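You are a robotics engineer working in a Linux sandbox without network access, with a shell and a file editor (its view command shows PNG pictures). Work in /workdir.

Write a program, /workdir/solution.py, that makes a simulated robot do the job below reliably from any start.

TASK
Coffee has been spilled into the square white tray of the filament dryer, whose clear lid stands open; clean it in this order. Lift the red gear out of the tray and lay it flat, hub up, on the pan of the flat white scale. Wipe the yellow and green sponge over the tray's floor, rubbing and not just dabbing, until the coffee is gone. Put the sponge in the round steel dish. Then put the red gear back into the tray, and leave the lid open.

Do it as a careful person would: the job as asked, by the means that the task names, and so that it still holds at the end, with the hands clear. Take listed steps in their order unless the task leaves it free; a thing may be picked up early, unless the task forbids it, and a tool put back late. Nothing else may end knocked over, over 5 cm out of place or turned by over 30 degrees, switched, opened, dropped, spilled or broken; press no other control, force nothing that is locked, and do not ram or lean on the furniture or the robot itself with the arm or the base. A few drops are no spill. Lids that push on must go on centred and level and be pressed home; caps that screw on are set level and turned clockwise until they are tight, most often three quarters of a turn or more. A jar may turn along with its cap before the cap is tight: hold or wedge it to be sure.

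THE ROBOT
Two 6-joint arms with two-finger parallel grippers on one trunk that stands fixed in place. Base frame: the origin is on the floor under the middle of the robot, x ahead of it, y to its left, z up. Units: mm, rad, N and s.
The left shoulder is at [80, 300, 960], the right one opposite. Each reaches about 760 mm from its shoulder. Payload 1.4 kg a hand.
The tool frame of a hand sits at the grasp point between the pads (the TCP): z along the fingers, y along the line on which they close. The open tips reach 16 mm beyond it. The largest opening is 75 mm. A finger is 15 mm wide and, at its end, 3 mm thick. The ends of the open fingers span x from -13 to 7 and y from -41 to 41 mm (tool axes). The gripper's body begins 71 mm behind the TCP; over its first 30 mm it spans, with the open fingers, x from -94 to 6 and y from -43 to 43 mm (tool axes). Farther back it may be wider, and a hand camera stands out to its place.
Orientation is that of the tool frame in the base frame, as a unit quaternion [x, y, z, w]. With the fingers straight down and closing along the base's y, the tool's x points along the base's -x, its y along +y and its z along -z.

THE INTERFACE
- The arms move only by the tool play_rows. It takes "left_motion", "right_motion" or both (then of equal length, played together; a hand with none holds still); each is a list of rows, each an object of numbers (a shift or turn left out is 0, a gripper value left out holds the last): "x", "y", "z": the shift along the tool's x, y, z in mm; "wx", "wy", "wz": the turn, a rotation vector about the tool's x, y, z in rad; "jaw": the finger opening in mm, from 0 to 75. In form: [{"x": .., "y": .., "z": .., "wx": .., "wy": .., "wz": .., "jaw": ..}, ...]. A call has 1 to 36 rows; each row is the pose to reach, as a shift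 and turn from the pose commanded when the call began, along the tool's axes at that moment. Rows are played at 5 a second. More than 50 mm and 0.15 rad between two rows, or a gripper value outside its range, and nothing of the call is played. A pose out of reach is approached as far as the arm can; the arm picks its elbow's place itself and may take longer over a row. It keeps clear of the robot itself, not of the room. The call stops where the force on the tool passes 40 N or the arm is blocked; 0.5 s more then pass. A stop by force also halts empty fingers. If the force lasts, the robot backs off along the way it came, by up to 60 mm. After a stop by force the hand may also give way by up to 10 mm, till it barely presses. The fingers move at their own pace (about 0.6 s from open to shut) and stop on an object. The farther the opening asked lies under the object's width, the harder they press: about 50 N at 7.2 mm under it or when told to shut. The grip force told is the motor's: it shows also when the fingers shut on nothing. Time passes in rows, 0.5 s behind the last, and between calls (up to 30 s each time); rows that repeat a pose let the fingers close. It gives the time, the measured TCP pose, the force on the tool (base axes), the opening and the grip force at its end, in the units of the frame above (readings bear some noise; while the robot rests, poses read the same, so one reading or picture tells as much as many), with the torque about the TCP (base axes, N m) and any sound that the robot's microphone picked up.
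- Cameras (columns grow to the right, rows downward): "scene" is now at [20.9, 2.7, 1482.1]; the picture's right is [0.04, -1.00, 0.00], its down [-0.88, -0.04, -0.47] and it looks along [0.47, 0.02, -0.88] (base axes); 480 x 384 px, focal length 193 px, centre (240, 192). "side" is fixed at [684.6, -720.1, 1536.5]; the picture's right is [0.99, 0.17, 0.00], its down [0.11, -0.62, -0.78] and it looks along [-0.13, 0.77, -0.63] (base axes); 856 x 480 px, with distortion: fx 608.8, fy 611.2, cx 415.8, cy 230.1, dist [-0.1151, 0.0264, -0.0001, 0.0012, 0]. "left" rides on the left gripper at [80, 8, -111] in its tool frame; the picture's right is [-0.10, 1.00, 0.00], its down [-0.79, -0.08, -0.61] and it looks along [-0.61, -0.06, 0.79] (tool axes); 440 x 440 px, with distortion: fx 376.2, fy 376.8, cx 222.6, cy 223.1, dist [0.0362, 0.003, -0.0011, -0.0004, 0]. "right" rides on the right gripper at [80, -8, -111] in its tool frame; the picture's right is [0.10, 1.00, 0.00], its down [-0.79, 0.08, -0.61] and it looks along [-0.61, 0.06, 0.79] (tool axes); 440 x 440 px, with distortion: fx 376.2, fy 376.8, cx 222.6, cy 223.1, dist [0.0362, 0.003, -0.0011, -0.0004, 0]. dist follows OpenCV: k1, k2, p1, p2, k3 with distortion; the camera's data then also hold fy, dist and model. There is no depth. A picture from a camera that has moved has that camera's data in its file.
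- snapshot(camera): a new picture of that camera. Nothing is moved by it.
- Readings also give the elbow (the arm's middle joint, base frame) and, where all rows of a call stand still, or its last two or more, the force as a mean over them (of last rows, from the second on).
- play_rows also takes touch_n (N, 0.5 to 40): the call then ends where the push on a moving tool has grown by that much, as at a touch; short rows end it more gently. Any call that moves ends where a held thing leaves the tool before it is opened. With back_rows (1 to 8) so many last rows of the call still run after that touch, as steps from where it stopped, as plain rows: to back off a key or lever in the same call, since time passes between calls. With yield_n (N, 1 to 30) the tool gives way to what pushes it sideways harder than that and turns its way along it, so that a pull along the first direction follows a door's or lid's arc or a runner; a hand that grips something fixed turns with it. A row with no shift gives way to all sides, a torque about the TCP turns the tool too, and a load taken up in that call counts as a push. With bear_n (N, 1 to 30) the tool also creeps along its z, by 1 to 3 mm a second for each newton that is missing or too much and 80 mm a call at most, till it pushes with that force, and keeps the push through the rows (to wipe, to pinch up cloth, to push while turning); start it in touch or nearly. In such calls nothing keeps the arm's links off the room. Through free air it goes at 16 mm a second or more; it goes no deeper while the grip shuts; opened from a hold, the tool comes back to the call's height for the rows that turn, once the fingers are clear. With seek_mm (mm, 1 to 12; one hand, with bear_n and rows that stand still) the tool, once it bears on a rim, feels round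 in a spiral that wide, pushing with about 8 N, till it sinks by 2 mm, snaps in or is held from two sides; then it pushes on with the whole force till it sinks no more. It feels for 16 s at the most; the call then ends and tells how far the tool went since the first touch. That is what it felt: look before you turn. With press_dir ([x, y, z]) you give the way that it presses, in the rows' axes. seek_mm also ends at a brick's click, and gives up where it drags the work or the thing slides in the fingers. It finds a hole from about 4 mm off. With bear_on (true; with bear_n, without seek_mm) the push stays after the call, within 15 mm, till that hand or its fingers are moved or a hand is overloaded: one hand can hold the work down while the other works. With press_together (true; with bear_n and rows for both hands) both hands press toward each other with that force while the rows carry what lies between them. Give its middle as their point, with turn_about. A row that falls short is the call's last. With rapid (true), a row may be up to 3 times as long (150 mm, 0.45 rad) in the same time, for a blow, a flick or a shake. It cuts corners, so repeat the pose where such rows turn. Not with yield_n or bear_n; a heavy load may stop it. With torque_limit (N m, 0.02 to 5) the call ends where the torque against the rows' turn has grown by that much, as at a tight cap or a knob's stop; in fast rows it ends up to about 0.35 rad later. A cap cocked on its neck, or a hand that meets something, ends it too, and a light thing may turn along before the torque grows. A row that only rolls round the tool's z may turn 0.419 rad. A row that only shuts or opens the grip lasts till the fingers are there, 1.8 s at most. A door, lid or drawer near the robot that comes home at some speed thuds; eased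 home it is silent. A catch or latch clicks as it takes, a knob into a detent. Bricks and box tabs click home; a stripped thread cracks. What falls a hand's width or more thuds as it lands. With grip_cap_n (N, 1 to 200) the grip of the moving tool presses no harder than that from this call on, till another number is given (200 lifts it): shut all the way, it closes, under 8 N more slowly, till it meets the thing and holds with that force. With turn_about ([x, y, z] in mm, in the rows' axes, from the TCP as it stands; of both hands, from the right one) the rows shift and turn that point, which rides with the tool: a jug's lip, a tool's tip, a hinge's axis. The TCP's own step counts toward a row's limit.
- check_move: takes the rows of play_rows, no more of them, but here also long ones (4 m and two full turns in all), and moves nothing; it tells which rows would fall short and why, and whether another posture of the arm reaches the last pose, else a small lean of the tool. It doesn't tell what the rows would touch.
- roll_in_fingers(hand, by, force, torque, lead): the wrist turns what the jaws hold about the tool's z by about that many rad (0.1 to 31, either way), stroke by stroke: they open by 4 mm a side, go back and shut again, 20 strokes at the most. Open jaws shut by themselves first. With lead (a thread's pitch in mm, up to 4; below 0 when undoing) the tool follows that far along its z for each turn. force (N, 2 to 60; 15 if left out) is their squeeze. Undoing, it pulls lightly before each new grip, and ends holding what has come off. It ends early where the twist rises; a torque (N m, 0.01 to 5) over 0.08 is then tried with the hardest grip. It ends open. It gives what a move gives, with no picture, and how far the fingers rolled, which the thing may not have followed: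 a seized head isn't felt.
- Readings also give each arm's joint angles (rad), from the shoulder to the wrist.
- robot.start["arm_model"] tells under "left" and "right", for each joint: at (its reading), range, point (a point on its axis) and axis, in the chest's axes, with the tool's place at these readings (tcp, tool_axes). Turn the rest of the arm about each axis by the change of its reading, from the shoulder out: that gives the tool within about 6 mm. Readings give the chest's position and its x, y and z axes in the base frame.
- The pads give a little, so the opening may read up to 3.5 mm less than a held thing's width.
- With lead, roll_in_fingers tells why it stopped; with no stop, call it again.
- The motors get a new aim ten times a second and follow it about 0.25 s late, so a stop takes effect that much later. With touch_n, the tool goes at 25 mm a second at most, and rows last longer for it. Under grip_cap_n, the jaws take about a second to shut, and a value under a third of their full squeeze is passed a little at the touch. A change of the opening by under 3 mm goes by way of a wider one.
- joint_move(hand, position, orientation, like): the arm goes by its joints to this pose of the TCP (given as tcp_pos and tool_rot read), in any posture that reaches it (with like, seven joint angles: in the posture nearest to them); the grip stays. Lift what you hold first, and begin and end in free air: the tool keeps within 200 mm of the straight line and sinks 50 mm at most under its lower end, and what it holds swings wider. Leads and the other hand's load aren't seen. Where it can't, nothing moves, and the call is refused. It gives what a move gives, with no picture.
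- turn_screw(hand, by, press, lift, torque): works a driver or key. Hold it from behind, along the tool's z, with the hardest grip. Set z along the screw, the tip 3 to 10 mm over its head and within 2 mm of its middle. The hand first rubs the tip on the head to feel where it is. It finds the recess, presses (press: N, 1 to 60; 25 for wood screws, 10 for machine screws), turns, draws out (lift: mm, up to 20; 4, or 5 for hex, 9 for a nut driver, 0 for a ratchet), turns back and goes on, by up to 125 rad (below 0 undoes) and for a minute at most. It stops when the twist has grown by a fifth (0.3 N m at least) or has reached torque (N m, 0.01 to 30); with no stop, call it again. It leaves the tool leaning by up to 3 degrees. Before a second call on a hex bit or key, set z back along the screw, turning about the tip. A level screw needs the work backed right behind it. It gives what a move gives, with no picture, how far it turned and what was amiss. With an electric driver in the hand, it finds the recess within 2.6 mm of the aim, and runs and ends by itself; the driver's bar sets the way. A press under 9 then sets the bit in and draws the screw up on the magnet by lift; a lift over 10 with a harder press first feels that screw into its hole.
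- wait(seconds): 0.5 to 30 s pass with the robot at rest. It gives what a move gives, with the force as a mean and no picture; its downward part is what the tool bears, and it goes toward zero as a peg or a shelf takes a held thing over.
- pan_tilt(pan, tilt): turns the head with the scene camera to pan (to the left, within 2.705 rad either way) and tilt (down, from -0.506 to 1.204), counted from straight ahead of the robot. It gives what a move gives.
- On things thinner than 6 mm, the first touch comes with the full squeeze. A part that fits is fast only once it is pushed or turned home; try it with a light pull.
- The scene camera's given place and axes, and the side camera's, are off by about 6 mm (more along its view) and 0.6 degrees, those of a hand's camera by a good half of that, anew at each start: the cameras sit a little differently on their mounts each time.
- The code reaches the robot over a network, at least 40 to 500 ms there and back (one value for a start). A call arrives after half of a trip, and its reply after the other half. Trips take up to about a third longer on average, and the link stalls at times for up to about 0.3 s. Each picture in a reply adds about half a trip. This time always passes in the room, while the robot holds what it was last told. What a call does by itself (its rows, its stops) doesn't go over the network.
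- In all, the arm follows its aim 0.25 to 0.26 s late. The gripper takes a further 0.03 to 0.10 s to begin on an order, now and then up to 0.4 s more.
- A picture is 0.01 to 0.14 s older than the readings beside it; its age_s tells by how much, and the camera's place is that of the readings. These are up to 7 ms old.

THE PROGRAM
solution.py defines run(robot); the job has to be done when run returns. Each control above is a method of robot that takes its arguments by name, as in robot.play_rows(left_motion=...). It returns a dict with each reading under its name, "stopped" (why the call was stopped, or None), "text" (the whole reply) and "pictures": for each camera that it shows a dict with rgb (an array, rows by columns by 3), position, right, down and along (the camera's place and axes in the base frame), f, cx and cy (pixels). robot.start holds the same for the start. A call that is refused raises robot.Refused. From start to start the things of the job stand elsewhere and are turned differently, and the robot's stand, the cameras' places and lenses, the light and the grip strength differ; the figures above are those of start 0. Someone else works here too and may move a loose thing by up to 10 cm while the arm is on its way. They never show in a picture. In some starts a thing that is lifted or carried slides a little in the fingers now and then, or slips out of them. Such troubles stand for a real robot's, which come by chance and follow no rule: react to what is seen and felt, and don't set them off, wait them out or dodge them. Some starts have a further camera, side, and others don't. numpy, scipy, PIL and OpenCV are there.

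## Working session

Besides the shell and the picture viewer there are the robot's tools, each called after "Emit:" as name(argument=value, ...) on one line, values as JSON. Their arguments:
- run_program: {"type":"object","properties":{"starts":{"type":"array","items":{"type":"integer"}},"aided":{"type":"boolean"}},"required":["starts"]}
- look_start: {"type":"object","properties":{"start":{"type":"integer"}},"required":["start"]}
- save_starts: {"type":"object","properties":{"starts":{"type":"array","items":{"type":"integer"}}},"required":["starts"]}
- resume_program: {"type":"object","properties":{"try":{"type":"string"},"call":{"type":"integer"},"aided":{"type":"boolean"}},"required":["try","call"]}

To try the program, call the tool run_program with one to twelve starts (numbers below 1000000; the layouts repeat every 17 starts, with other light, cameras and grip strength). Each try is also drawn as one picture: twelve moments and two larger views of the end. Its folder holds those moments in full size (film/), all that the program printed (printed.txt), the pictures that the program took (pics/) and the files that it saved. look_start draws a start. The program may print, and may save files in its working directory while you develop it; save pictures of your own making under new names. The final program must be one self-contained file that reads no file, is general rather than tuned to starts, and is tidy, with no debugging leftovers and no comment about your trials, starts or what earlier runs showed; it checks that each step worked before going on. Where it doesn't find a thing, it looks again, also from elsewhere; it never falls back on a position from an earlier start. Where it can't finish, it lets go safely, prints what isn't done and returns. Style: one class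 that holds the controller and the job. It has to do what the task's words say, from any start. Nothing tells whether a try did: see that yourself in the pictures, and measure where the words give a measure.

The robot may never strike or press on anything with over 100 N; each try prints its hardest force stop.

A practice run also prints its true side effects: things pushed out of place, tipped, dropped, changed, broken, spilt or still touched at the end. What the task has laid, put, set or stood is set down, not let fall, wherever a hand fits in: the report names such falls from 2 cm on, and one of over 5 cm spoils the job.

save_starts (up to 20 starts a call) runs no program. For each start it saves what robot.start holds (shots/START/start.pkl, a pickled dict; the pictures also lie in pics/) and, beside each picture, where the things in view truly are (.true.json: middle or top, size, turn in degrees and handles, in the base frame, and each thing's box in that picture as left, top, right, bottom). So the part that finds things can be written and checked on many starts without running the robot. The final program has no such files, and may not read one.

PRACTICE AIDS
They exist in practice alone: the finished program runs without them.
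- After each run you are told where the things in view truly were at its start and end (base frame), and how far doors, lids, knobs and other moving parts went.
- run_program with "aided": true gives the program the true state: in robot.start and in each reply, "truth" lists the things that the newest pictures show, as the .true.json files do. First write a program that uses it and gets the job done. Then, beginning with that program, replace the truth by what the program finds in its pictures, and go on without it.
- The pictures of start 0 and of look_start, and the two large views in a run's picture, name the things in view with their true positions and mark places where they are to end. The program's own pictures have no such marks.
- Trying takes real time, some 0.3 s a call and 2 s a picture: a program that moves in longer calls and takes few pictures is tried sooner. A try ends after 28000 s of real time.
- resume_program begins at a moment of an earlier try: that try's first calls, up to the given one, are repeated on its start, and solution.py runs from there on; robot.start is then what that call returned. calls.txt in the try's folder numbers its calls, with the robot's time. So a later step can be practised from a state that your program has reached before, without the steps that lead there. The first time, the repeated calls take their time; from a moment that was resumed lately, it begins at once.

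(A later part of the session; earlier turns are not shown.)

```bash
cd /workdir && sed -n 760,1100p src/main.py
```

```text
    def let_go(self, hand):
        """Stop pressing, open the fingers, and take the hand out of the head's sight."""
        jaw = HUB_JAW if hand == "left" else OPEN
        if self.held[hand] is not None:
            self.play(hand, *self.pose(hand))
            self.held[hand] = None
        self.grip(hand, jaw)
        self.park(hand)

    def handle(self, hand, take, action):
        """Do something with a thing in the hand, picking it up anew whenever it gets lost."""
        for _ in range(ATTEMPTS):
            if (self.holds(hand) or take()) and action():
                return
            if not self.holds(hand):
                self.let_go(hand)
        raise RuntimeError(f"the {hand} hand did not manage its step")

    # -------------------------------------------------------------- the gear

    def find_gear(self):
        self.gear = self.nearest("gear", self.spot_gears, self.gear)

    @staticmethod
    def over_hub(gear, axes):
        """The tool's place with the hub between its fingertips, and these on the disc."""
        return at_height(gear - axes @ [-1.0, 0.0, 7.0], gear[2] + GEAR_DISC - (FINGERTIP @ axes[2]).min())

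    def gear_posture(self, goal):
        """A posture that suits both the gear's place and its goal."""
        options = []
        for swing in range(-45, 61, 15):
            for tilt in range(12, 54, 2):
                for bank in (0, 8):
                    axes = posture(self.tray_yaw + swing, tilt, bank)
                    if self.ease("left", self.over_hub(goal, axes), axes) > 0.45:
                        options.append((tilt + abs(swing) / 3 + bank, self.over_hub(self.gear, axes), axes))
        best = self.best_pose("left", options, HUB_JAW)
        if best is None:
            raise RuntimeError("the gear lies where the hand can't get at it")
        return best[2]

    def take_gear(self, goal):
        """Pinch the gear's hub, steering by the hand's camera. False if that didn't work."""
        self.find_gear()
        hand, axes, planned = "left", self.gear_posture(goal), self.gear
        level = yawed(bearing(axes[:, 1]) - 90)
        if not (self.rise(hand, TRAVEL)
                and self.move(hand, at_height(self.gear - 10 * level[:, 0], TRAVEL), axes, jaw=HUB_JAW)):
            return False
        heights = [22, 9]
        for _ in range(7):
            view = self.look(hand)
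            seen = self.measure_gear(view, self.gear)
            if seen is not None:
                self.gear = seen[1]
            elif self.in_sight(view, ring(GEAR_RADIUS, GEAR_DISC) + self.gear).mean() > 0.6:
                return False
            if apart(self.gear, planned) > 20:
                return False
            place = self.over_hub(self.gear, axes)
            tool = self.pose(hand)[0]
            miss = np.abs((tool - place) @ level)
            if heights or miss[0] > 3 or miss[1] > 6:
                above = place + (heights.pop(0) if heights else 7) * UP
                if tool[2] > TRAY_RIM + 25 and self.gear[2] < TRAY_FLOOR - 15:
                    self.move(hand, at_height(above, TRAY_RIM + 15), axes)
                if not self.move(hand, above, axes, within=(2, 4, 4), step=15):
                    return False
            elif miss[2] < 3:
                return self.take_hold(hand, self.gear, UP, HUB_GRIP)
            elif not self.play(hand, place - 2 * UP, axes, step=8):
                return False
        return False

    def lay_gear(self, goal):
        """Set the held gear down at the place that goal() tells, and see that it lies there."""
        hand, held = "left", self.held["left"]
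        for _ in range(3):
            self.gear = goal()
            place = self.gear - held.axes @ held.foot
            if not self.carry(hand, place, held.axes):
                return False
            if apart(goal(), self.gear) < 10:
                break
        if not self.set_down(hand, place, held.axes, (8, 16, 24)):
            return False
        self.let_go(hand)
        self.find_gear()
        return apart(self.gear, goal()) < 35

    def put_gear(self, goal):
        self.handle("left", lambda: self.take_gear(goal()), lambda: self.lay_gear(goal))

    def on_pan(self):
        """The pan's middle, as the head sees it now."""
        pan = self.spot_pan(self.overview())
        if pan is not None and 10 < apart(pan[0], self.pan) < 140:
            self.pan, self.pan_yaw = pan
        return self.pan

    # ------------------------------------------------------------ the sponge

    def find_sponge(self):
        self.sponge = self.nearest("sponge", self.spot_sponges, self.sponge)

    def size_up_sponge(self):
        """Look at the whole sponge from above: its axes and middle, flat, on its side or leaning."""
        hand, radial = "right", bearing(self.sponge - SHOULDER["right"])
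        guesses = [(yawed(yaw) @ turn([roll, 0, 0]), self.sponge + size / 2 * UP)
                   for roll, size in ((0, SPONGE[2]), (np.pi / 2, SPONGE[1])) for yaw in range(0, 180, 45)]
        for heading in (radial, radial + 35, radial - 35):
            axes = posture(heading, self.least_tilt(hand, [at_height(self.sponge - 90 * ahead(heading), TRAVEL)],
                                                    heading, 10))
            place = guesses[0][1] - axes @ [-32, 0, 157]
            if not self.move(hand, at_height(place, max(place[2], TRAVEL)), axes, within=(15, 15, 15), jaw=OPEN):
                return None
            view = self.look(hand)
            for lean, height, least in ((0.012, 3, 0.7), (0.4, 15, 0.6)):
                seen = self.measure_sponge(view, guesses, lean, height)
                if seen is not None and seen[2] > least:
                    return seen[:2]
        return None

    @staticmethod
    def upright(axes, end):
        """The sponge's axes with x toward one end and z up, and its height along that z."""
        k = 1 + np.abs(axes[2, 1:]).argmax()
        x, z = end * axes[:, 0], np.sign(axes[2, k]) * axes[:, k]
        return np.c_[x, np.cross(z, x), z], SPONGE[k]

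    def on_sponge(self, axes, middle, end, tilt, back):
        """The tool's pose with the fingers astride the sponge, so far behind its middle."""
        frame, height = self.upright(axes, end)
        return middle + frame @ [-back, 0, height / 2 - 9], frame @ posture(0, tilt)

    def wiping_tilt(self, back):
        heading = self.tray_yaw + 85
        places = [self.tray - back * ahead(heading) + 25 * side * ahead(heading + 90) + 23 * UP
                  for side in (-1, 1)]
        return self.least_tilt("right", places, heading)

    def sponge_grasp(self, axes, middle):
        """The end to point at, the tilt and the grip point that also suit the tray and the dish."""
        radial = bearing(self.dish - SHOULDER["right"])
        far = self.least_tilt("right", [at_height(self.dish - 18 * ahead(radial), DISH_RIM)], radial)
        back = np.interp(far, (50, 68), (8, 22))
        wanted = min(max(self.wiping_tilt(back), far - 6), 46)
        options = []
        for end in (1, -1):
            swing = abs((bearing(end * axes[:, 0]) - radial + 180) % 360 - 180)
            options += [(abs(tilt - wanted) + abs(back - grip) / 2 + swing / 10,
                         *self.on_sponge(axes, middle, end, tilt, grip), (end, tilt, grip))
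                        for tilt in range(0, 64) for grip in (back, 0, -20, 30) if swing < 125]
        best = self.best_pose("right", options, OPEN)
        if best is None:
            raise RuntimeError("the sponge lies where the hand can't get at it")
        return best[3]

    def take_sponge(self):
        """Pinch the sponge between its long sides, steering by the hand's camera."""
        hand = "right"
        self.find_sponge()
        planned = seen = self.rise(hand, TRAVEL) and self.size_up_sponge()
        if not planned:
            return False
        grasp = self.sponge_grasp(*planned)
        place, axes = self.on_sponge(*planned, *grasp)
        if not self.move(hand, at_height(place - 20 * axes[:, 2], TRAVEL + 15), axes, within=(15, 15, 15)):
            return False
        for look, height in enumerate((50, 28, 28, 28, 28)):
            if not self.move(hand, place + height * UP, axes, within=(6, 1.5, 4), step=18):
                return False
            seen = self.measure_sponge(self.look(hand), [seen[:2]])
            if seen is None or apart(seen[1], planned[1]) > 25 or seen[0][:, 0] @ planned[0][:, 0] < 0.94:
                return False
            place, axes = self.on_sponge(*seen[:2], *grasp)
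            if look and abs((self.pose(hand)[0] - place - height * UP) @ axes[:, 1]) < 2:
                break
        for height, within in ((12, (6, 2, 5)), (0, (6, 3, 2.5))):
            if not self.move(hand, place + height * UP, axes, within=within, tries=3, step=12):
                return False
        frame, height = self.upright(seen[0], 1)
        return self.take_hold(hand, seen[1] - height / 2 * frame[:, 2], frame[:, 2], SPONGE_GRIP)

    @staticmethod
    def strokes(stain):
        """Places for the sponge's middle in the tray: to and fro along x, in lanes that cover the stain."""
        (x0, y0), (x1, y1) = stain[:, :2].min(0), stain[:, :2].max(0)
        x, y = np.clip([(x0 + x1) / 2, (y0 + y1) / 2], [-32, -24], [32, 24])
        left, right = np.clip([min(x0 + 4, x - 22), max(x1 - 4, x + 22)], -54, 54)
        near, far = np.clip([min(y0 + 16, y - 10), max(y1 - 16, y + 10)], -34, 34)
        return [(side, lane) for lane in np.linspace(far, near, int((far - near) / 17) + 2)
                for side in (left, right)]

    def rub(self, stain):
        """Press the sponge on the tray's floor and rub it to and fro over the stain."""
        hand, held, heading = "right", self.held["right"], self.tray_yaw + 85
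        back, _, down = posture(0, held.tilt) @ held.foot
        axes = posture(heading, max(held.tilt, self.wiping_tilt(back)))
        middle, jaw = self.from_tray(0, 0, -down) - back * ahead(heading), self.state[hand + "_opening"]

        def with_room(aim):
            cuts = sorted(grid(9, 3) + 9, key=np.linalg.norm)
            ways = (middle + self.from_tray(*(aim - np.sign(aim) * cut)) - self.tray for cut in cuts)
            return next((p for p in ways if self.clearance(p, axes, jaw) > 3), middle)

        places = [with_room(aim) for aim in self.strokes(stain)]
        place = (np.mean(places, 0) + middle) / 2
        self.sponge = self.tray
        if not (self.carry(hand, place, axes) and self.move(hand, place + 14 * UP, axes, step=18)):
            return False
        if not self.play(hand, place, axes, step=6, push=-WIPING_FORCE / 2 * UP):
            return False
        for goal in places + [places[-2], place]:
            way = at_height(goal - self.pose(hand)[0], 0)
            push = WIPING_FORCE * (0.4 * way / max(np.linalg.norm(way), 10) - UP)
            if not (self.holds(hand) and self.play(hand, goal, axes, step=22, push=push)):
                return False
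        return self.play(hand, place + 20 * UP, axes, step=10) and self.holds(hand)

    def inspect_tray(self):
        """The coffee that the left hand's camera sees on the tray's floor."""
        stain = self.coffee(self.register("left", self.tray_yaw, self.tray))
        self.park("left")
        return stain

    def wipe(self):
        stain = self.coffee(self.register("right", self.tray_yaw + 90, self.from_tray(0, -20)))
        self.park("right")
        if not len(stain):
            stain = patch(np.zeros(2), 50, 50)
        for _ in range(5):
            self.handle("right", self.take_sponge,
                        lambda: self.rub(stain) and self.carry("right", *self.dish_pose()))
            stain = self.inspect_tray()
            if len(stain) < 3:
                return
        raise RuntimeError("coffee is left in the tray")

    def dish_pose(self):
        """The pose that holds the sponge lowest and most central in the dish."""
        held, radial = self.held["right"], bearing(self.dish - SHOULDER["right"])
        options = []
        for swing in range(-40, 41, 8):
            for tilt in range(held.tilt - 4, 74, 2):
                axes = posture(radial + swing, tilt)
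                lowest = BENCH + 7 - (BODY @ axes[2]).min()
                for short in (0, 5, 10, 15, 20, 25):
                    place = self.dish - axes @ held.foot - short * ahead(radial)
                    gap = max(lowest - place[2], SPONGE[0] / 2 * np.sin(np.radians(tilt - held.tilt)) - 6, 0)
                    cost = gap + short + 0.3 * abs(tilt - held.tilt) + 0.1 * abs(swing)
                    options.append((cost, place + gap * UP, axes))
        best = self.best_pose("right", options, OPEN)
        if best is None:
            raise RuntimeError("the dish stands out of reach")
        return best[1:3]

    def dish_has_moved(self):
        """Lift the held sponge out of the head's line of sight, and look for the dish anew."""
        self.rise("right", TRAVEL + 70)
        dish = self.spot_dish(self.overview())
        if dish is None or not 12 < apart(dish, self.dish) < 140:
            return False
        self.dish = dish
        return True

    def lay_sponge(self):
        """Set the held sponge down in the dish, and see that it lies there."""
        hand = "right"
        self.sponge = self.dish
        place, axes = self.dish_pose()
        if not self.carry(hand, place, axes):
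            return False
        dish = self.spot_dish(self.overview())
        if (dish is None or apart(dish, self.dish) > 28) and self.dish_has_moved():
            return False
        room = place[2] + (BODY @ axes[2]).min() - BENCH
        if not self.set_down(hand, place, axes, (0, min(room - 5, 9))):
            if self.holds(hand):
                self.dish_has_moved()
            return False
        self.let_go(hand)
        self.find_sponge()
        return apart(self.sponge, self.dish) < 38

    # --------------------------------------------------------------- the job

    def survey(self):
        for hand in PARK:
            self.grip(hand, OPEN)
            self.calibrate_mount(self.look(hand))
            self.park(hand)
            self.calibrate_mount(self.look(hand))
        self.tray, self.tray_yaw = self.find("tray", self.spot_tray)
        self.pan, self.pan_yaw = self.find("scale", self.spot_pan)
        self.dish = self.find("dish", self.spot_dish)
        self.gear, self.sponge = self.tray, (self.tray + self.dish) / 2
        self.find_gear()
        self.find_sponge()
        self.home = (self.gear + self.tray) / 2
        self.register("left", self.tray_yaw, self.home)
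        self.park("left")

    def give_up(self):
        """Set down what the hands hold where they took it, and clear them away."""
        for hand in PARK:
            held = self.held[hand]
            for _ in range(3):
                try:
                    if self.holds(hand) and self.carry(hand, held.place, held.axes):
                        rests = self.set_down(hand, held.place, held.axes, (0, 8))
                    else:
                        rests = False
                    if rests or not self.holds(hand):
                        self.let_go(hand)
                        break
                except self.robot.Refused:
                    continue
            else:
                print(f"The {hand} hand could not be freed and cleared away.")

    def job(self):
        steps = {"look over the bench": self.survey,
                 "lay the gear on the scale": lambda: self.put_gear(self.on_pan),
                 "wipe the tray clean": self.wipe,
                 "put the sponge in the dish": lambda: self.handle("right", self.take_sponge, self.lay_sponge),
                 "put the gear back into the tray": lambda: self.put_gear(lambda: self.home)}
        for number, step in enumerate(steps.values()):
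            try:
                step()
            except (RuntimeError, self.robot.Refused) as trouble:
                self.give_up()
                print(f"Stopped: {trouble}. Not done: {'; '.join(list(steps)[number:])}.")
                return
        print("All steps are done.")


def run(robot):
    TrayCleaner(robot).job()
```

```bash
cd /workdir && cat build.sh src/debug.py src/e5.py dev/summ.py dev/off.py dev/show.py; ls runs | tail -20; nproc
```

```text
#!/bin/sh
# build.sh [extra files]: practice build with logging
cd /workdir; cat src/main.py src/debug.py "$@" > solution.py


import pickle as _pickle, traceback as _tb, sys as _sys
class Debug(TrayCleaner):
    def __init__(self, robot):
        self.lines = []; self.log = [('start', robot.start)]; self.n = 0; self.truth = {}
        super().__init__(robot)
    def note(self, *a):
        self.lines.append(' '.join(np.array2string(np.asarray(x), precision=1, suppress_small=True, separator=',').replace(' ', '') if isinstance(x, (np.ndarray, list, tuple)) else ('%.2f' % x if isinstance(x, (float, np.floating)) else str(x)) for x in a))
    def call(self, name, **k):
        r = super().call(name, **k); self.n += 1
        f = _sys._getframe(1); st = []
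        while f and f.f_code.co_name not in ('run', 'job'):
            if f.f_code.co_name not in st and f.f_code.co_name not in ('call', 'send', 'handle', 'play', 'move', 'look', 'f', '<lambda>', 'overview'): st.append(f.f_code.co_name)
            f = f.f_back
        self.where = '<'.join(st[:2])
        self.log.append((f'{self.n} {self.where}', {a: b for a, b in r.items() if a != 'text' or r.get('stopped') or 'bear_n' in k}))
        for t in r.get('truth') or []: self.truth[t['name']] = t
        if name == 'snapshot': self.note(self.n, 'snap', k['camera'], self.where)
        return r
    def play(self, hand, place, axes, **k):
        path = [(place, axes)]
        p0 = self.pose(hand)[0]
        ok = super().play(hand, place, axes, **k); p, R = self.pose(hand); r = self.state
        self.note(self.n, '%.1fs' % r['time_s'], hand[0], self.where, 'to', path[-1][0].round(), 'd', np.linalg.norm(path[-1][0] - p0).round(), 'err', p - path[-1][0], np.degrees(np.linalg.norm(turn_of(R @ path[-1][1].T))).round(1), 'F', r[hand + '_ft_force'], 'jaw', r[hand + '_opening'], r[hand + '_grip_force'], 'bend', self.joints(hand, p, R)[2], (r['stopped'] or '')[:75])
        return ok
    def set_down(self, hand, *a):
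        self.look(hand); ok = super().set_down(hand, *a); self.look(hand); self.look('scene'); self.note('    set_down', ok, 'rest', self.pose(hand)[0][2] - a[0][2]); return ok
    def save(self):
        open('log.txt', 'w').write('\n'.join(self.lines) + '\n')
        _pickle.dump(self.log, open('log.pkl', 'wb'))
        _pickle.dump({k: v for k, v in self.__dict__.items() if k not in ('robot', 'state', 'log', 'lines')}, open('state.pkl', 'wb'))
def _wrap(name, show):
    base = getattr(TrayCleaner, name)
    def f(self, *a, **k):
        r = base(self, *a, **k); self.note('   ', name, *show(self, r, a)); return r
    setattr(Debug, name, f)
_wrap('fit_tray', lambda s, r, a: [r[0]])
_wrap('calibrate_mount', lambda s, r, a: [s.mount[a[0].camera]])
_wrap('register', lambda s, r, a: [s.offset[a[0]], np.degrees(turn_of(s.twist[a[0]]))])
_wrap('measure', lambda s, r, a: [None] if r is None else [r[1], np.degrees(turn_of(r[0])), r[2], 'tool', (r[1] - s.pose(a[0].camera)[0]) @ s.pose(a[0].camera)[1]])
_wrap('grip', lambda s, r, a: [s.n, a[1], r, s.state[a[0] + '_grip_force'], s.pose(a[0])[0], (s.state['stopped'] or '')[:75]])
_wrap('find', lambda s, r, a: [a[0], *(r if isinstance(r, tuple) else [r])])
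_wrap('coffee', lambda s, r, a: [len(r), *([r.min(0)[:2], r.max(0)[:2]] if len(r) else [])])
_wrap('spot_pan', lambda s, r, a: r or [r])
_wrap('spot_dish', lambda s, r, a: [r])
_wrap('best_pose', lambda s, r, a: [None] if r is None else [r[0], r[1], 'head', bearing(r[2][:, 1]) - 90, 'tilt', np.degrees(np.arccos(-r[2][2, 2])), 'gap', s.clearance(r[1], r[2], a[2]), 'bend', s.ease(a[0], r[1], r[2]), *r[3:]])
def run(robot):
    c = Debug(robot)
    try:
        if 'experiment' in globals(): experiment(c)
        else: c.job()
    except Exception:
        print(_tb.format_exc()[-900:])
    finally: c.save()

def experiment(c):
    # practice only: let go once on the way, to try the recovery
    seed=int(abs(sum(c.state['left_tcp_pos'])*10+sum(c.state['right_tcp_pos'])*130))
    rng=np.random.default_rng(seed)
    plan={'left':[int(rng.integers(2)),float(rng.uniform(.05,.9))],'right':[int(rng.integers(2)),float(rng.uniform(.05,1))]}
    print(plan)
    base=Debug.play
    def play(self,hand,place,axes,**k):
        p,R=self.pose(hand)
        if self.holds(hand) and apart(p,place)>90 and plan[hand]:
            plan[hand][0]-=1
            if plan[hand][0]<0:
                s=plan[hand][1];plan[hand]=None
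                base(self,hand,p+s*(place-p),turn(s*turn_of(axes@R.T))@R,**k)
                self.grip(hand,36 if hand=='left' else 75);self.grip(hand,0);self.take_aim();self.note('    DROPPED',hand,self.pose(hand)[0])
                return False
        return base(self,hand,place,axes,**k)
    Debug.play=play
    c.job()
import sys,re,glob
for run in sorted(sum((glob.glob('runs/'+a) for a in sys.argv[1:]),[])):
    T=open(run+'/log.txt').read().splitlines()
    cof=[l.split()[1] for l in T if l.startswith('    coffee')]
    takes=[l.split()[3] for l in T if l.startswith('    grip') and l.split()[2]=='0']
    finds=''.join(l.split()[1][0] for l in T if l.startswith('    find'))
    stops=[l.split()[0]+':'+l.split(' bend ')[1][5:45] for l in T if ' bend ' in l and ' err ' in l and len(l.split(' bend ')[1].strip())>5]
    sd=[l.split()[1][0]+l.split()[3] for l in T if l.startswith('    set_down')]
    shares=[float(l.split()[1]) for l in T if l.startswith('    fit_tray')]
    tools=[l.split('tool ')[1] for l in T if l.startswith('    fit_outline')]
    print(run[5:],'coffee',*cof,'| grips',*takes,'|',finds,'| down',*sd,'| tray>=%.2f(%d)'%(min(shares),len(shares)),*stops)
import sys;sys.path[:0]=['/workdir/dev','/workdir/src']
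from main import *
import pickle
from geo import pics
np.set_printoptions(precision=1,suppress=True,linewidth=200)
def offline(run,state=True):
    L=pickle.load(open(f'{run}/log.pkl','rb'))
    c=TrayCleaner(SimpleNamespace(start=L[0][1]))
    if state:
        st=pickle.load(open(f'{run}/state.pkl','rb'));c.__dict__.update(st)
    return c,L
def views(c,L,cam,tag=''):
    for t,r in L[1:]:
        if 'left_tcp_pos' in r: c.state=r
        if cam in r.get('pictures',{}) and 'left_tcp_pos' not in r and tag in t:
            c.call=lambda *a,r=r,**k:r
            v=c.look(cam);v.rgb=r['pictures'][cam]['rgb'];yield t,v
import sys,pickle,numpy as np,cv2
from PIL import Image
# show.py run n n n ... : pictures of those calls
run=sys.argv[1];L=pickle.load(open(f'runs/{run}/log.pkl','rb'));T=[]
for a in sys.argv[2:]:
    n,_,cam=a.partition(':')
    for t,r in L[1:]:
        if t.split()[0]==n:
            for k,p in r.get('pictures',{}).items():
                if cam and k!=cam: continue
                im=np.asarray(p['rgb'])
                if k=='scene': im=cv2.resize(im[60:260,150:350],(400,400),interpolation=cv2.INTER_CUBIC)
                im=cv2.resize(im,(int(im.shape[1]*400/im.shape[0]),400)).copy()
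                cv2.putText(im,t[:30],(4,16),0,.5,(255,255,0),1);T.append(im)
cols=min(len(T),3);T+=[np.zeros_like(T[0])]*(-len(T)%cols)
Image.fromarray(np.vstack([np.hstack(T[i:i+cols]) for i in range(0,len(T),cols)])).save('v/a.png')
012_start406
012_start407
012_start408
012_start409
013_start410
013_start411
013_start412
013_start413
013_start414
013_start415
014_start1000
014_start10009
014_start2001
014_start3002
014_start4003
014_start5004
014_start6005
014_start7006
014_start8007
014_start9008
2
```

```bash
cd /workdir && ./build.sh && python -c "import ast;ast.parse(open('solution.py').read())" && echo ok
```

```text
ok
```

Emit:
run_program(starts=[4003,1105,1110,1111,1117,1108])

```text
start 4003: the program ran to its end; ended at 171 s after 114 calls; force stops 0; side effects: none; picture: runs/015_start4003/film.png
truly, at the start (base frame, mm): printed gear middle [530.0, 170.0, 818.0], turned -45.0 degrees; parts scale pan top [356.0, 221.0, 778.0], turned -45.0 degrees; sponge middle [458.0, -71.0, 776.0]; marble dish middle [671.0, -104.0, 781.0], turned 135.0 degrees; dryer chamber top [530.0, 106.0, 809.0], turned -45.0 degrees; filament spool middle [216.0, 569.0, 782.0], turned -25.0 degrees; printer switch middle [351.0, 578.0, 786.0], turned to -12.0 degrees (shut -12.0, open 12.0); glue stick middle [308.0, 682.0, 808.0], turned -45.0 degrees; printed bearing block middle [361.0, 417.0, 771.0], turned -45.0 degrees; filament tube middle [511.0, 619.0, 1114.0]; print head middle [531.0, 601.0, 1017.0], slid to 0.0 (shut -60.0, open 60.0); build plate middle [488.0, 559.0, 847.0], turned -45.0 degrees; bed carriage middle [488.0, 559.0, 836.0], slid to 0.0 (shut 0.0, open 130.0); print head cable middle [561.0, 527.0, 1094.0];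 printer gantry middle [540.0, 642.0, 1027.0], slid to 0.0 (shut 0.0, open 135.0); print key middle [484.0, 448.0, 790.0], slid to -0.0 (shut 0.0, open 2.0)
truly, at the end (base frame, mm): printed gear middle [529.0, 133.0, 818.0], turned -42.0 degrees; parts scale pan top [356.0, 221.0, 778.0], turned -45.0 degrees; sponge middle [670.0, -102.0, 790.0]; marble dish middle [671.0, -104.0, 781.0], turned 135.0 degrees; dryer chamber top [530.0, 106.0, 809.0], turned -45.0 degrees; printed bearing block middle [361.0, 417.0, 771.0], turned -45.0 degrees; parts scale middle [343.0, 209.0, 769.0], turned -45.0 degrees; parts scale tare button middle [321.0, 109.0, 779.0], slid to -0.0 (shut 0.0, open 2.0); print key middle [484.0, 448.0, 790.0], slid to -0.0 (shut 0.0, open 2.0); printer stop key middle [508.0, 424.0, 790.0], slid to -0.0 (shut 0.0, open 2.0); filament spool middle [216.0, 569.0, 782.0], turned -25.0 degrees; filament dryer switch middle [411.0, 86.0, 785.0], turned to -12.0 degrees (shut -12.0, open 12.0); build plate middle [488.0, 559.0, 847.0], turned -45.0 degrees; bed carriage middle [488.0, 559.0, 836.0], slid to 0.0 (shut 0.0, open 130.0); filament dryer lid middle [632.0, 208.0, 940.0], turned to 105.0 degrees (shut 0.0, open 105.0); filament dryer middle [530.0, 106.0, 802.0], turned -45.0 degrees
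truly, parts that move: printer switch turns from -12 (shut) to 12 (open) degrees: -12 at the start, -12 to -12 on the way, -12 at the end; print head slides from -60 (shut) to 60 (open) mm: 0 at the start, 0 to 0 on the way, 0 at the end; bed carriage slides from 0 (shut) to 130 (open) mm: 0 at the start, 0 to 0 on the way, 0 at the end; printer gantry slides from 0 (shut) to 135 (open) mm: 0 at the start, 0 to 0 on the way, 0 at the end; print key slides from 0 (shut) to 2 (open) mm: -0 at the start, -0 to -0 on the way, -0 at the end; parts scale tare button slides from 0 (shut) to 2 (open) mm: -0 at the start, -0 to -0 on the way, -0 at the end; printer stop key slides from 0 (shut) to 2 (open) mm: -0 at the start, -0 to -0 on the way, -0 at the end; filament dryer switch turns from -12 (shut) to 12 (open) degrees: -12 at the start, -12 to -12 on the way, -12 at the end
All steps are done.

start 1105: the program ran to its end; ended at 161 s after 112 calls; force stops 0; side effects: none; picture: runs/015_start1105/film.png
truly, at the start (base frame, mm): printed gear middle [566.0, 134.0, 818.0], turned -45.0 degrees; parts scale pan top [391.0, 186.0, 778.0], turned -45.0 degrees; sponge middle [573.0, -151.0, 776.0]; marble dish middle [770.0, -131.0, 781.0], turned 38.0 degrees; dryer chamber top [566.0, 71.0, 809.0], turned -45.0 degrees; printed bearing block middle [396.0, 382.0, 771.0], turned -45.0 degrees; parts scale middle [378.0, 173.0, 769.0], turned -45.0 degrees; printer stop key middle [544.0, 388.0, 790.0], slid to -0.0 (shut 0.0, open 2.0); build plate middle [523.0, 523.0, 847.0], turned -45.0 degrees; parts scale tare button middle [356.0, 74.0, 779.0], slid to -0.0 (shut 0.0, open 2.0); bed carriage middle [523.0, 523.0, 836.0], slid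 to 0.0 (shut 0.0, open 130.0); filament spool middle [251.0, 534.0, 782.0], turned -25.0 degrees; filament dryer middle [566.0, 71.0, 802.0], turned -45.0 degrees; filament dryer lid middle [667.0, 172.0, 940.0], turned to 105.0 degrees (shut 0.0, open 105.0); filament printer middle [588.0, 557.0, 943.0], turned -45.0 degrees; print head middle [566.0, 566.0, 1017.0], slid to 0.0 (shut -60.0, open 60.0)
truly, at the end (base frame, mm): printed gear middle [566.0, 102.0, 818.0], turned -42.0 degrees; parts scale pan top [391.0, 186.0, 778.0], turned -45.0 degrees; sponge middle [763.0, -133.0, 790.0]; marble dish middle [770.0, -131.0, 781.0], turned 38.0 degrees; dryer chamber top [566.0, 71.0, 809.0], turned -45.0 degrees; printed bearing block middle [396.0, 382.0, 771.0], turned -45.0 degrees; parts scale middle [378.0, 173.0, 769.0], turned -45.0 degrees; filament spool middle [251.0, 534.0, 782.0], turned -25.0 degrees; parts scale tare button middle [356.0, 74.0, 779.0], slid to -0.0 (shut 0.0, open 2.0); build plate middle [523.0, 523.0, 847.0], turned -45.0 degrees; bed carriage middle [523.0, 523.0, 836.0], slid to 0.0 (shut 0.0, open 130.0); glue stick middle [343.0, 647.0, 808.0], turned -45.0 degrees; print head middle [566.0, 566.0, 1017.0], slid to 0.0 (shut -60.0, open 60.0); print head cable middle [597.0, 492.0, 1094.0]; filament tube middle [546.0, 584.0, 1114.0]; filament dryer lid middle [667.0, 172.0, 940.0], turned to 105.0 degrees (shut 0.0, open 105.0)
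truly, parts that move: printer stop key slides from 0 (shut) to 2 (open) mm: -0 at the start, -0 to -0 on the way, -0 at the end; parts scale tare button slides from 0 (shut) to 2 (open) mm: -0 at the start, -0 to -0 on the way, -0 at the end; bed carriage slides from 0 (shut) to 130 (open) mm: 0 at the start, 0 to 0 on the way, 0 at the end; filament dryer lid turns from 0 (shut) to 105 (open) degrees: 105 at the start, 105 to 105 on the way, 105 at the end; print head slides from -60 (shut) to 60 (open) mm: 0 at the start, 0 to 0 on the way, 0 at the end; print key slides from 0 (shut) to 2 (open) mm: -0 at the start, -0 to -0 on the way, -0 at the end; turntable switch turns from -12 (shut) to 12 (open) degrees: -12 at the start, -12 to -12 on the way, -12 at the end; turntable plate turns from 0 (shut) to 360 (open) degrees: 0 at the start, 0 to 0 on the way, 0 at the end
All steps are done.

start 1110: the program ran to its end; ended at 194 s after 112 calls; force stops 0; side effects: none; picture: runs/015_start1110/film.png
truly, at the start (base frame, mm): printed gear middle [601.0, 99.0, 818.0], turned -45.0 degrees; parts scale pan top [426.0, 151.0, 778.0], turned -45.0 degrees; sponge middle [571.0, -183.0, 776.0]; marble dish middle [786.0, -133.0, 781.0], turned 134.0 degrees; dryer chamber top [601.0, 35.0, 809.0], turned -45.0 degrees; parts scale tare button middle [392.0, 38.0, 779.0], slid to -0.0 (shut 0.0, open 2.0); parts scale middle [414.0, 138.0, 769.0], turned -45.0 degrees; filament dryer switch middle [482.0, 15.0, 785.0], turned to -12.0 degrees (shut -12.0, open 12.0); printed bearing block middle [431.0, 346.0, 771.0], turned -45.0 degrees; filament dryer middle [601.0, 35.0, 802.0], turned -45.0 degrees; filament spool middle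 [286.0, 499.0, 782.0], turned -25.0 degrees
truly, at the end (base frame, mm): printed gear middle [609.0, 68.0, 818.0], turned -42.0 degrees; parts scale pan top [426.0, 151.0, 778.0], turned -45.0 degrees; sponge middle [787.0, -135.0, 790.0]; marble dish middle [786.0, -133.0, 781.0], turned 134.0 degrees; dryer chamber top [601.0, 35.0, 809.0], turned -45.0 degrees; printed bearing block middle [431.0, 346.0, 771.0], turned -45.0 degrees; filament spool middle [286.0, 499.0, 782.0], turned -25.0 degrees; parts scale middle [414.0, 138.0, 769.0], turned -45.0 degrees; build plate middle [559.0, 488.0, 847.0], turned -45.0 degrees; bed carriage middle [559.0, 488.0, 836.0], slid to 0.0 (shut 0.0, open 130.0); glue stick middle [378.0, 612.0, 808.0], turned -45.0 degrees; parts scale tare button middle [392.0, 38.0, 779.0], slid to -0.0 (shut 0.0, open 2.0); print head middle [601.0, 531.0, 1017.0], slid to 0.0 (shut -60.0, open 60.0); print head cable middle [632.0, 456.0, 1094.0]; filament tube middle [582.0, 548.0, 1114.0]; printer gantry middle [611.0, 572.0, 1027.0], slid to 0.0 (shut 0.0, open 135.0)
truly, parts that move: parts scale tare button slides from 0 (shut) to 2 (open) mm: -0 at the start, -0 to -0 on the way, -0 at the end; filament dryer switch turns from -12 (shut) to 12 (open) degrees: -12 at the start, -12 to -12 on the way, -12 at the end; bed carriage slides from 0 (shut) to 130 (open) mm: 0 at the start, 0 to 0 on the way, 0 at the end; print head slides from -60 (shut) to 60 (open) mm: 0 at the start, 0 to 0 on the way, 0 at the end; printer switch turns from -12 (shut) to 12 (open) degrees: -12 at the start, -12 to -12 on the way, -12 at the end; print key slides from 0 (shut) to 2 (open) mm: -0 at the start, -0 to -0 on the way, -0 at the end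; printer stop key slides from 0 (shut) to 2 (open) mm: -0 at the start, -0 to -0 on the way, -0 at the end; filament dryer lid turns from 0 (shut) to 105 (open) degrees: 105 at the start, 105 to 105 on the way, 105 at the end
All steps are done.

start 1111: the program ran to its end; ended at 196 s after 121 calls; force stops 0; side effects: none; picture: runs/015_start1111/film.png
truly, at the start (base frame, mm): printed gear middle [636.0, 134.0, 818.0], turned -45.0 degrees; parts scale pan top [462.0, 186.0, 778.0], turned -45.0 degrees; sponge middle [646.0, -194.0, 776.0]; marble dish middle [795.0, -107.0, 781.0], turned 125.0 degrees; dryer chamber top [636.0, 71.0, 809.0], turned -45.0 degrees; printed bearing block middle [467.0, 382.0, 771.0], turned -45.0 degrees; parts scale middle [449.0, 173.0, 769.0], turned -45.0 degrees; printer stop key middle [614.0, 388.0, 790.0], slid to -0.0 (shut 0.0, open 2.0); parts scale tare button middle [427.0, 74.0, 779.0], slid to -0.0 (shut 0.0, open 2.0); filament spool middle [322.0, 534.0, 782.0], turned -25.0 degrees; build plate middle [594.0, 523.0, 847.0], turned -45.0 degrees; bed carriage middle [594.0, 523.0, 836.0], slid to 0.0 (shut 0.0, open 130.0); filament dryer middle [636.0, 71.0, 802.0], turned -45.0 degrees; glue stick middle [414.0, 647.0, 808.0], turned -45.0 degrees; filament dryer lid middle [738.0, 172.0, 940.0], turned to 105.0 degrees (shut 0.0, open 105.0); filament printer middle [659.0, 557.0, 943.0], turned -45.0 degrees
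truly, at the end (base frame, mm): printed gear middle [635.0, 101.0, 818.0], turned -45.0 degrees; parts scale pan top [462.0, 186.0, 778.0], turned -45.0 degrees; sponge middle [795.0, -109.0, 790.0]; marble dish middle [795.0, -107.0, 781.0], turned 125.0 degrees; dryer chamber top [636.0, 71.0, 809.0], turned -45.0 degrees; printed bearing block middle [467.0, 382.0, 771.0], turned -45.0 degrees; filament spool middle [322.0, 534.0, 782.0], turned -25.0 degrees; parts scale middle [449.0, 173.0, 769.0], turned -45.0 degrees; parts scale tare button middle [427.0, 74.0, 779.0], slid to -0.0 (shut 0.0, open 2.0); glue stick middle [414.0, 647.0, 808.0], turned -45.0 degrees; build plate middle [594.0, 523.0, 847.0], turned -45.0 degrees; bed carriage middle [594.0, 523.0, 836.0], slid to 0.0 (shut 0.0, open 130.0); print head middle [637.0, 566.0, 1017.0], slid to 0.0 (shut -60.0, open 60.0); print head cable middle [667.0, 492.0, 1094.0]; filament tube middle [617.0, 584.0, 1114.0]
truly, parts that move: printer stop key slides from 0 (shut) to 2 (open) mm: -0 at the start, -0 to -0 on the way, -0 at the end; parts scale tare button slides from 0 (shut) to 2 (open) mm: -0 at the start, -0 to -0 on the way, -0 at the end; bed carriage slides from 0 (shut) to 130 (open) mm: 0 at the start, 0 to 0 on the way, 0 at the end; filament dryer lid turns from 0 (shut) to 105 (open) degrees: 105 at the start, 105 to 105 on the way, 105 at the end; print head slides from -60 (shut) to 60 (open) mm: 0 at the start, 0 to 0 on the way, 0 at the end; print key slides from 0 (shut) to 2 (open) mm: -0 at the start, -0 to -0 on the way, -0 at the end; filament dryer switch turns from -12 (shut) to 12 (open) degrees: -12 at the start, -12 to -12 on the way, -12 at the end; turntable switch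 turns from -12 (shut) to 12 (open) degrees: -12 at the start, -12 to -12 on the way, -12 at the end
All steps are done.

start 1117: the program ran to its end; ended at 185 s after 113 calls; force stops 0; side effects: none; picture: runs/015_start1117/film.png
truly, at the start (base frame, mm): printed gear middle [566.0, 134.0, 818.0], turned -45.0 degrees; parts scale pan top [391.0, 186.0, 778.0], turned -45.0 degrees; sponge middle [504.0, -121.0, 776.0]; marble dish middle [763.0, -120.0, 781.0], turned -53.0 degrees; dryer chamber top [566.0, 71.0, 809.0], turned -45.0 degrees; printed bearing block middle [396.0, 382.0, 771.0], turned -45.0 degrees; parts scale middle [378.0, 173.0, 769.0], turned -45.0 degrees; parts scale tare button middle [356.0, 74.0, 779.0], slid to -0.0 (shut 0.0, open 2.0); build plate middle [523.0, 523.0, 847.0], turned -45.0 degrees; bed carriage middle [523.0, 523.0, 836.0], slid to 0.0 (shut 0.0, open 130.0); filament spool middle [251.0, 534.0, 782.0], turned -25.0 degrees; filament dryer middle [566.0, 71.0, 802.0], turned -45.0 degrees; filament dryer lid middle [667.0, 172.0, 940.0], turned to 105.0 degrees (shut 0.0, open 105.0); filament printer middle [588.0, 557.0, 943.0], turned -45.0 degrees; print head middle [566.0, 566.0, 1017.0], slid to 0.0 (shut -60.0, open 60.0); print head cable middle [597.0, 492.0, 1094.0]
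truly, at the end (base frame, mm): printed gear middle [566.0, 101.0, 818.0], turned -44.0 degrees; parts scale pan top [391.0, 186.0, 778.0], turned -45.0 degrees; sponge middle [768.0, -116.0, 790.0]; marble dish middle [763.0, -120.0, 781.0], turned -53.0 degrees; dryer chamber top [566.0, 71.0, 809.0], turned -45.0 degrees; printed bearing block middle [396.0, 382.0, 771.0], turned -45.0 degrees; parts scale middle [378.0, 173.0, 769.0], turned -45.0 degrees; filament spool middle [251.0, 534.0, 782.0], turned -25.0 degrees; parts scale tare button middle [356.0, 74.0, 779.0], slid to -0.0 (shut 0.0, open 2.0); build plate middle [523.0, 523.0, 847.0], turned -45.0 degrees; bed carriage middle [523.0, 523.0, 836.0], slid to 0.0 (shut 0.0, open 130.0); glue stick middle [343.0, 647.0, 808.0], turned -45.0 degrees; print head middle [566.0, 566.0, 1017.0], slid to 0.0 (shut -60.0, open 60.0); print head cable middle [597.0, 492.0, 1094.0]; filament tube middle [546.0, 584.0, 1114.0]; filament dryer lid middle [667.0, 172.0, 940.0], turned to 105.0 degrees (shut 0.0, open 105.0)
truly, parts that move: parts scale tare button slides from 0 (shut) to 2 (open) mm: -0 at the start, -0 to -0 on the way, -0 at the end; bed carriage slides from 0 (shut) to 130 (open) mm: 0 at the start, 0 to 0 on the way, 0 at the end; filament dryer lid turns from 0 (shut) to 105 (open) degrees: 105 at the start, 105 to 105 on the way, 105 at the end; print head slides from -60 (shut) to 60 (open) mm: 0 at the start, 0 to 0 on the way, 0 at the end; print key slides from 0 (shut) to 2 (open) mm: -0 at the start, -0 to -0 on the way, -0 at the end; printer stop key slides from 0 (shut) to 2 (open) mm: -0 at the start, -0 to -0 on the way, -0 at the end; turntable switch turns from -12 (shut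) to 12 (open) degrees: -12 at the start, -12 to -12 on the way, -12 at the end; turntable plate turns from 0 (shut) to 360 (open) degrees: 0 at the start, 0 to 0 on the way, 0 at the end
All steps are done.

start 1108: the program ran to its end; ended at 208 s after 118 calls; force stops 0; side effects: none; picture: runs/015_start1108/film.png
truly, at the start (base frame, mm): printed gear middle [566.0, 134.0, 818.0], turned -45.0 degrees; parts scale pan top [391.0, 186.0, 778.0], turned -45.0 degrees; sponge middle [564.0, -168.0, 776.0]; marble dish middle [740.0, -130.0, 781.0], turned 135.0 degrees; dryer chamber top [566.0, 71.0, 809.0], turned -45.0 degrees; printed bearing block middle [396.0, 382.0, 771.0], turned -45.0 degrees; parts scale middle [378.0, 173.0, 769.0], turned -45.0 degrees; parts scale tare button middle [356.0, 74.0, 779.0], slid to -0.0 (shut 0.0, open 2.0); build plate middle [523.0, 523.0, 847.0], turned -45.0 degrees; bed carriage middle [523.0, 523.0, 836.0], slid to 0.0 (shut 0.0, open 130.0); filament spool middle [251.0, 534.0, 782.0], turned -25.0 degrees; filament dryer middle [566.0, 71.0, 802.0], turned -45.0 degrees; filament dryer lid middle [667.0, 172.0, 940.0], turned to 105.0 degrees (shut 0.0, open 105.0); filament printer middle [588.0, 557.0, 943.0], turned -45.0 degrees; print head middle [566.0, 566.0, 1017.0], slid to 0.0 (shut -60.0, open 60.0); print head cable middle [597.0, 492.0, 1094.0]
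truly, at the end (base frame, mm): printed gear middle [566.0, 100.0, 818.0], turned -51.0 degrees; parts scale pan top [391.0, 186.0, 778.0], turned -45.0 degrees; sponge middle [744.0, -125.0, 790.0]; marble dish middle [740.0, -130.0, 781.0], turned 135.0 degrees; dryer chamber top [566.0, 71.0, 809.0], turned -45.0 degrees; printed bearing block middle [396.0, 382.0, 771.0], turned -45.0 degrees; parts scale middle [378.0, 173.0, 769.0], turned -45.0 degrees; filament spool middle [251.0, 534.0, 782.0], turned -25.0 degrees; parts scale tare button middle [356.0, 74.0, 779.0], slid to -0.0 (shut 0.0, open 2.0); build plate middle [523.0, 523.0, 847.0], turned -45.0 degrees; bed carriage middle [523.0, 523.0, 836.0], slid to 0.0 (shut 0.0, open 130.0); glue stick middle [343.0, 647.0, 808.0], turned -45.0 degrees; print head cable middle [597.0, 492.0, 1094.0]; print head middle [566.0, 566.0, 1017.0], slid to 0.0 (shut -60.0, open 60.0); filament tube middle [546.0, 584.0, 1114.0]; filament dryer lid middle [667.0, 172.0, 940.0], turned to 105.0 degrees (shut 0.0, open 105.0)
truly, parts that move: parts scale tare button slides from 0 (shut) to 2 (open) mm: -0 at the start, -0 to -0 on the way, -0 at the end; bed carriage slides from 0 (shut) to 130 (open) mm: 0 at the start, 0 to 0 on the way, 0 at the end; filament dryer lid turns from 0 (shut) to 105 (open) degrees: 105 at the start, 105 to 105 on the way, 105 at the end; print head slides from -60 (shut) to 60 (open) mm: 0 at the start, 0 to 0 on the way, 0 at the end; print key slides from 0 (shut) to 2 (open) mm: -0 at the start, -0 to -0 on the way, -0 at the end; printer stop key slides from 0 (shut) to 2 (open) mm: -0 at the start, -0 to -0 on the way, -0 at the end; turntable switch turns from -12 (shut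) to 12 (open) degrees: -12 at the start, -12 to -12 on the way, -12 at the end; turntable plate turns from 0 (shut) to 360 (open) degrees: 0 at the start, 0 to 0 on the way, 0 at the end
All steps are done.
```

```bash
cd /workdir && python dev/summ.py '015*' && python dev/tint.py runs/015* 2>&1 | tail -12; cp src/main.py src/main_v3.py; grep -h -A3 "snap right size_up" runs/015*/log.txt | grep measure
```

```text
015_start1105 coffee 299 0 | grips 14.60 45.10 14.60 | tsdgsggssgg | down T0.73 T2.61 T1.18 | tray>=0.72(3)
015_start1108 coffee 372 0 | grips 14.70 41.80 14.50 | tsdgsgggssgg | down T-0.36 T10.22 T0.42 | tray>=0.73(3)
015_start1110 coffee 299 0 | grips 14.30 42.30 14.70 | tsdgsggssgg | down T-0.44 T3.26 T0.22 | tray>=0.71(3)
015_start1111 coffee 324 0 | grips 14.70 40.80 14.40 | tsdgsggssggg | down T-2.46 T-0.35 T-1.68 | tray>=0.70(3)
015_start1117 coffee 300 0 | grips 15.00 43.10 14.80 | tsdgsggssgg | down T-0.40 T8.82 T1.90 | tray>=0.73(3)
015_start4003 coffee 298 0 | grips 14.50 44.50 14.30 | tsdgsggssgg | down T-0.30 T2.08 T0.75 | tray>=0.70(3)
Traceback (most recent call last):
  File "/workdir/dev/tint.py", line 17, in <module>
    c,L=offline('runs/'+run);row=[];txt=run
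        ~~~~~~~^^^^^^^^^^^^^
  File "/workdir/dev/off.py", line 7, in offline
    L=pickle.load(open(f'{run}/log.pkl','rb'))
                  ~~~~^^^^^^^^^^^^^^^^^^^^^^^
FileNotFoundError: [Errno 2] No such file or directory: 'runs/runs/015_start1105/log.pkl'
    measure [577.2,-148.6,774.2] [-0.1,1.,77.4] 1.00 tool [-37.6,2.5,156.1]
    measure [573.4,-175.7,768.2] [0.4,0.9,38.3] 0.99 tool [-32.7,-2.2,163.4]
    measure [573.,-187.9,772.7] [-0.5,0.,-24.2] 0.99 tool [-33.2,-1.8,159.2]
    measure [652.4,-194.3,770.4] [-0.,0.7,-21.8] 0.97 tool [-18.2,1.9,166.6]
    measure [505.1,-130.2,770.7] [-0.4,0.4,-9.9] 1.00 tool [-32.3,0.3,159.3]
    measure [456.2,-71.8,771.3] [0.1,-0.1,96.7] 0.82 tool [-33.6,-0.5,158.8]
```

View /workdir/runs/015_start4003/film.png

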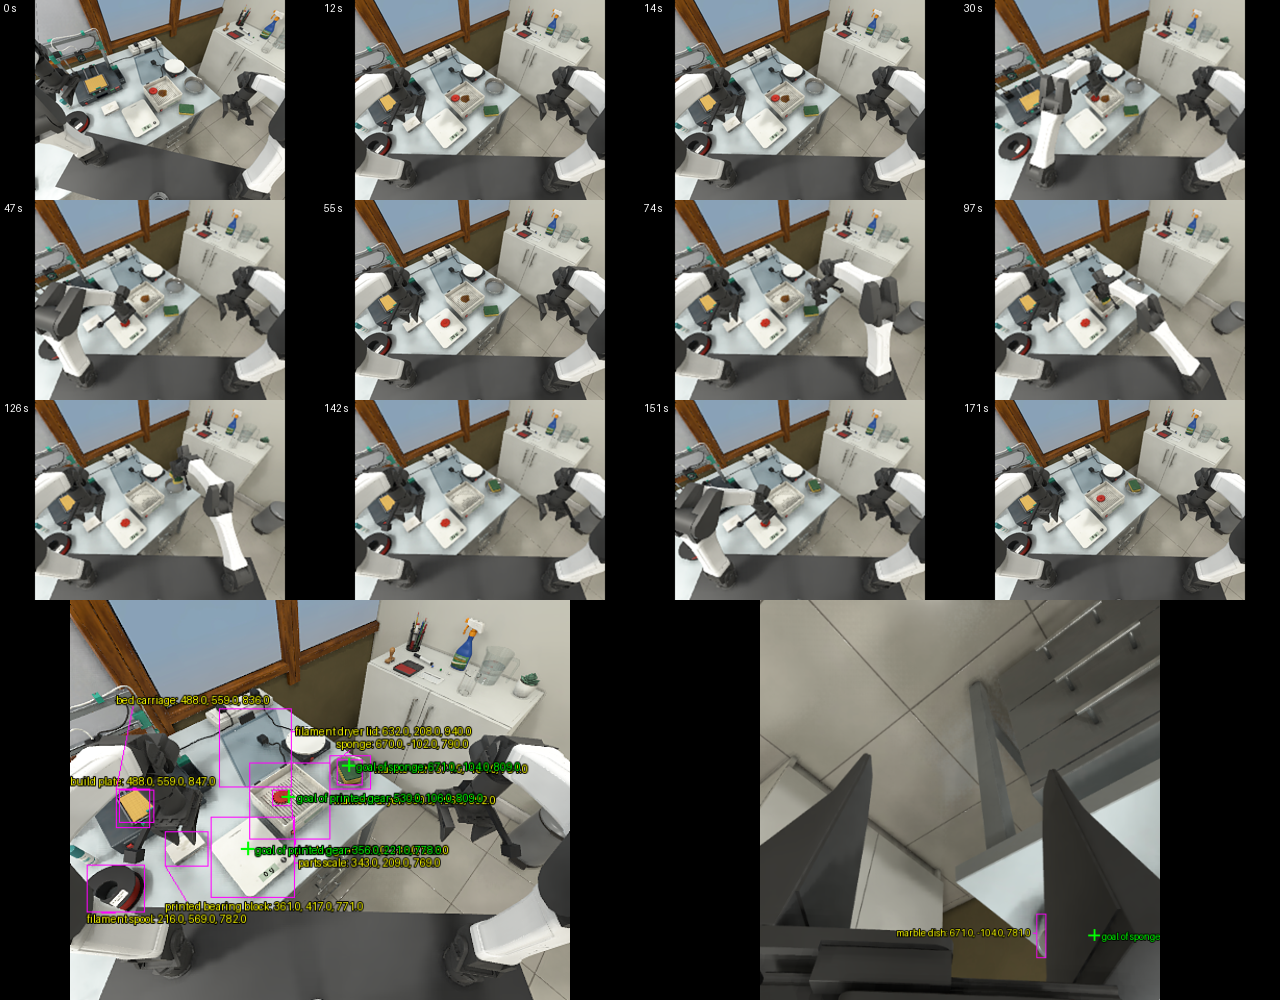

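```bash
cd /workdir && python dev/tint.py 015_start1105 015_start1108 015_start1110 015_start1111 015_start1117 015_start4003 2>&1 | tail -8; ./build.sh src/e5.py
```

```text
015_start1105 pre 0.50 n=143 | mean 0.005 max 0.013 out 0.018|
015_start1108 pre 0.52 n=177 | mean -0.000 max 0.012 out 0.024|
015_start1110 pre 0.53 n=143 | mean 0.005 max 0.006 out 0.007|
015_start1111 pre 0.58 n=157 | mean 0.003 max 0.013 out 0.013|
015_start1117 pre 0.54 n=142 | mean 0.004 max 0.013 out 0.019|
015_start4003 pre 0.45 n=142 | mean -0.046 max -0.012 out 0.074|
```

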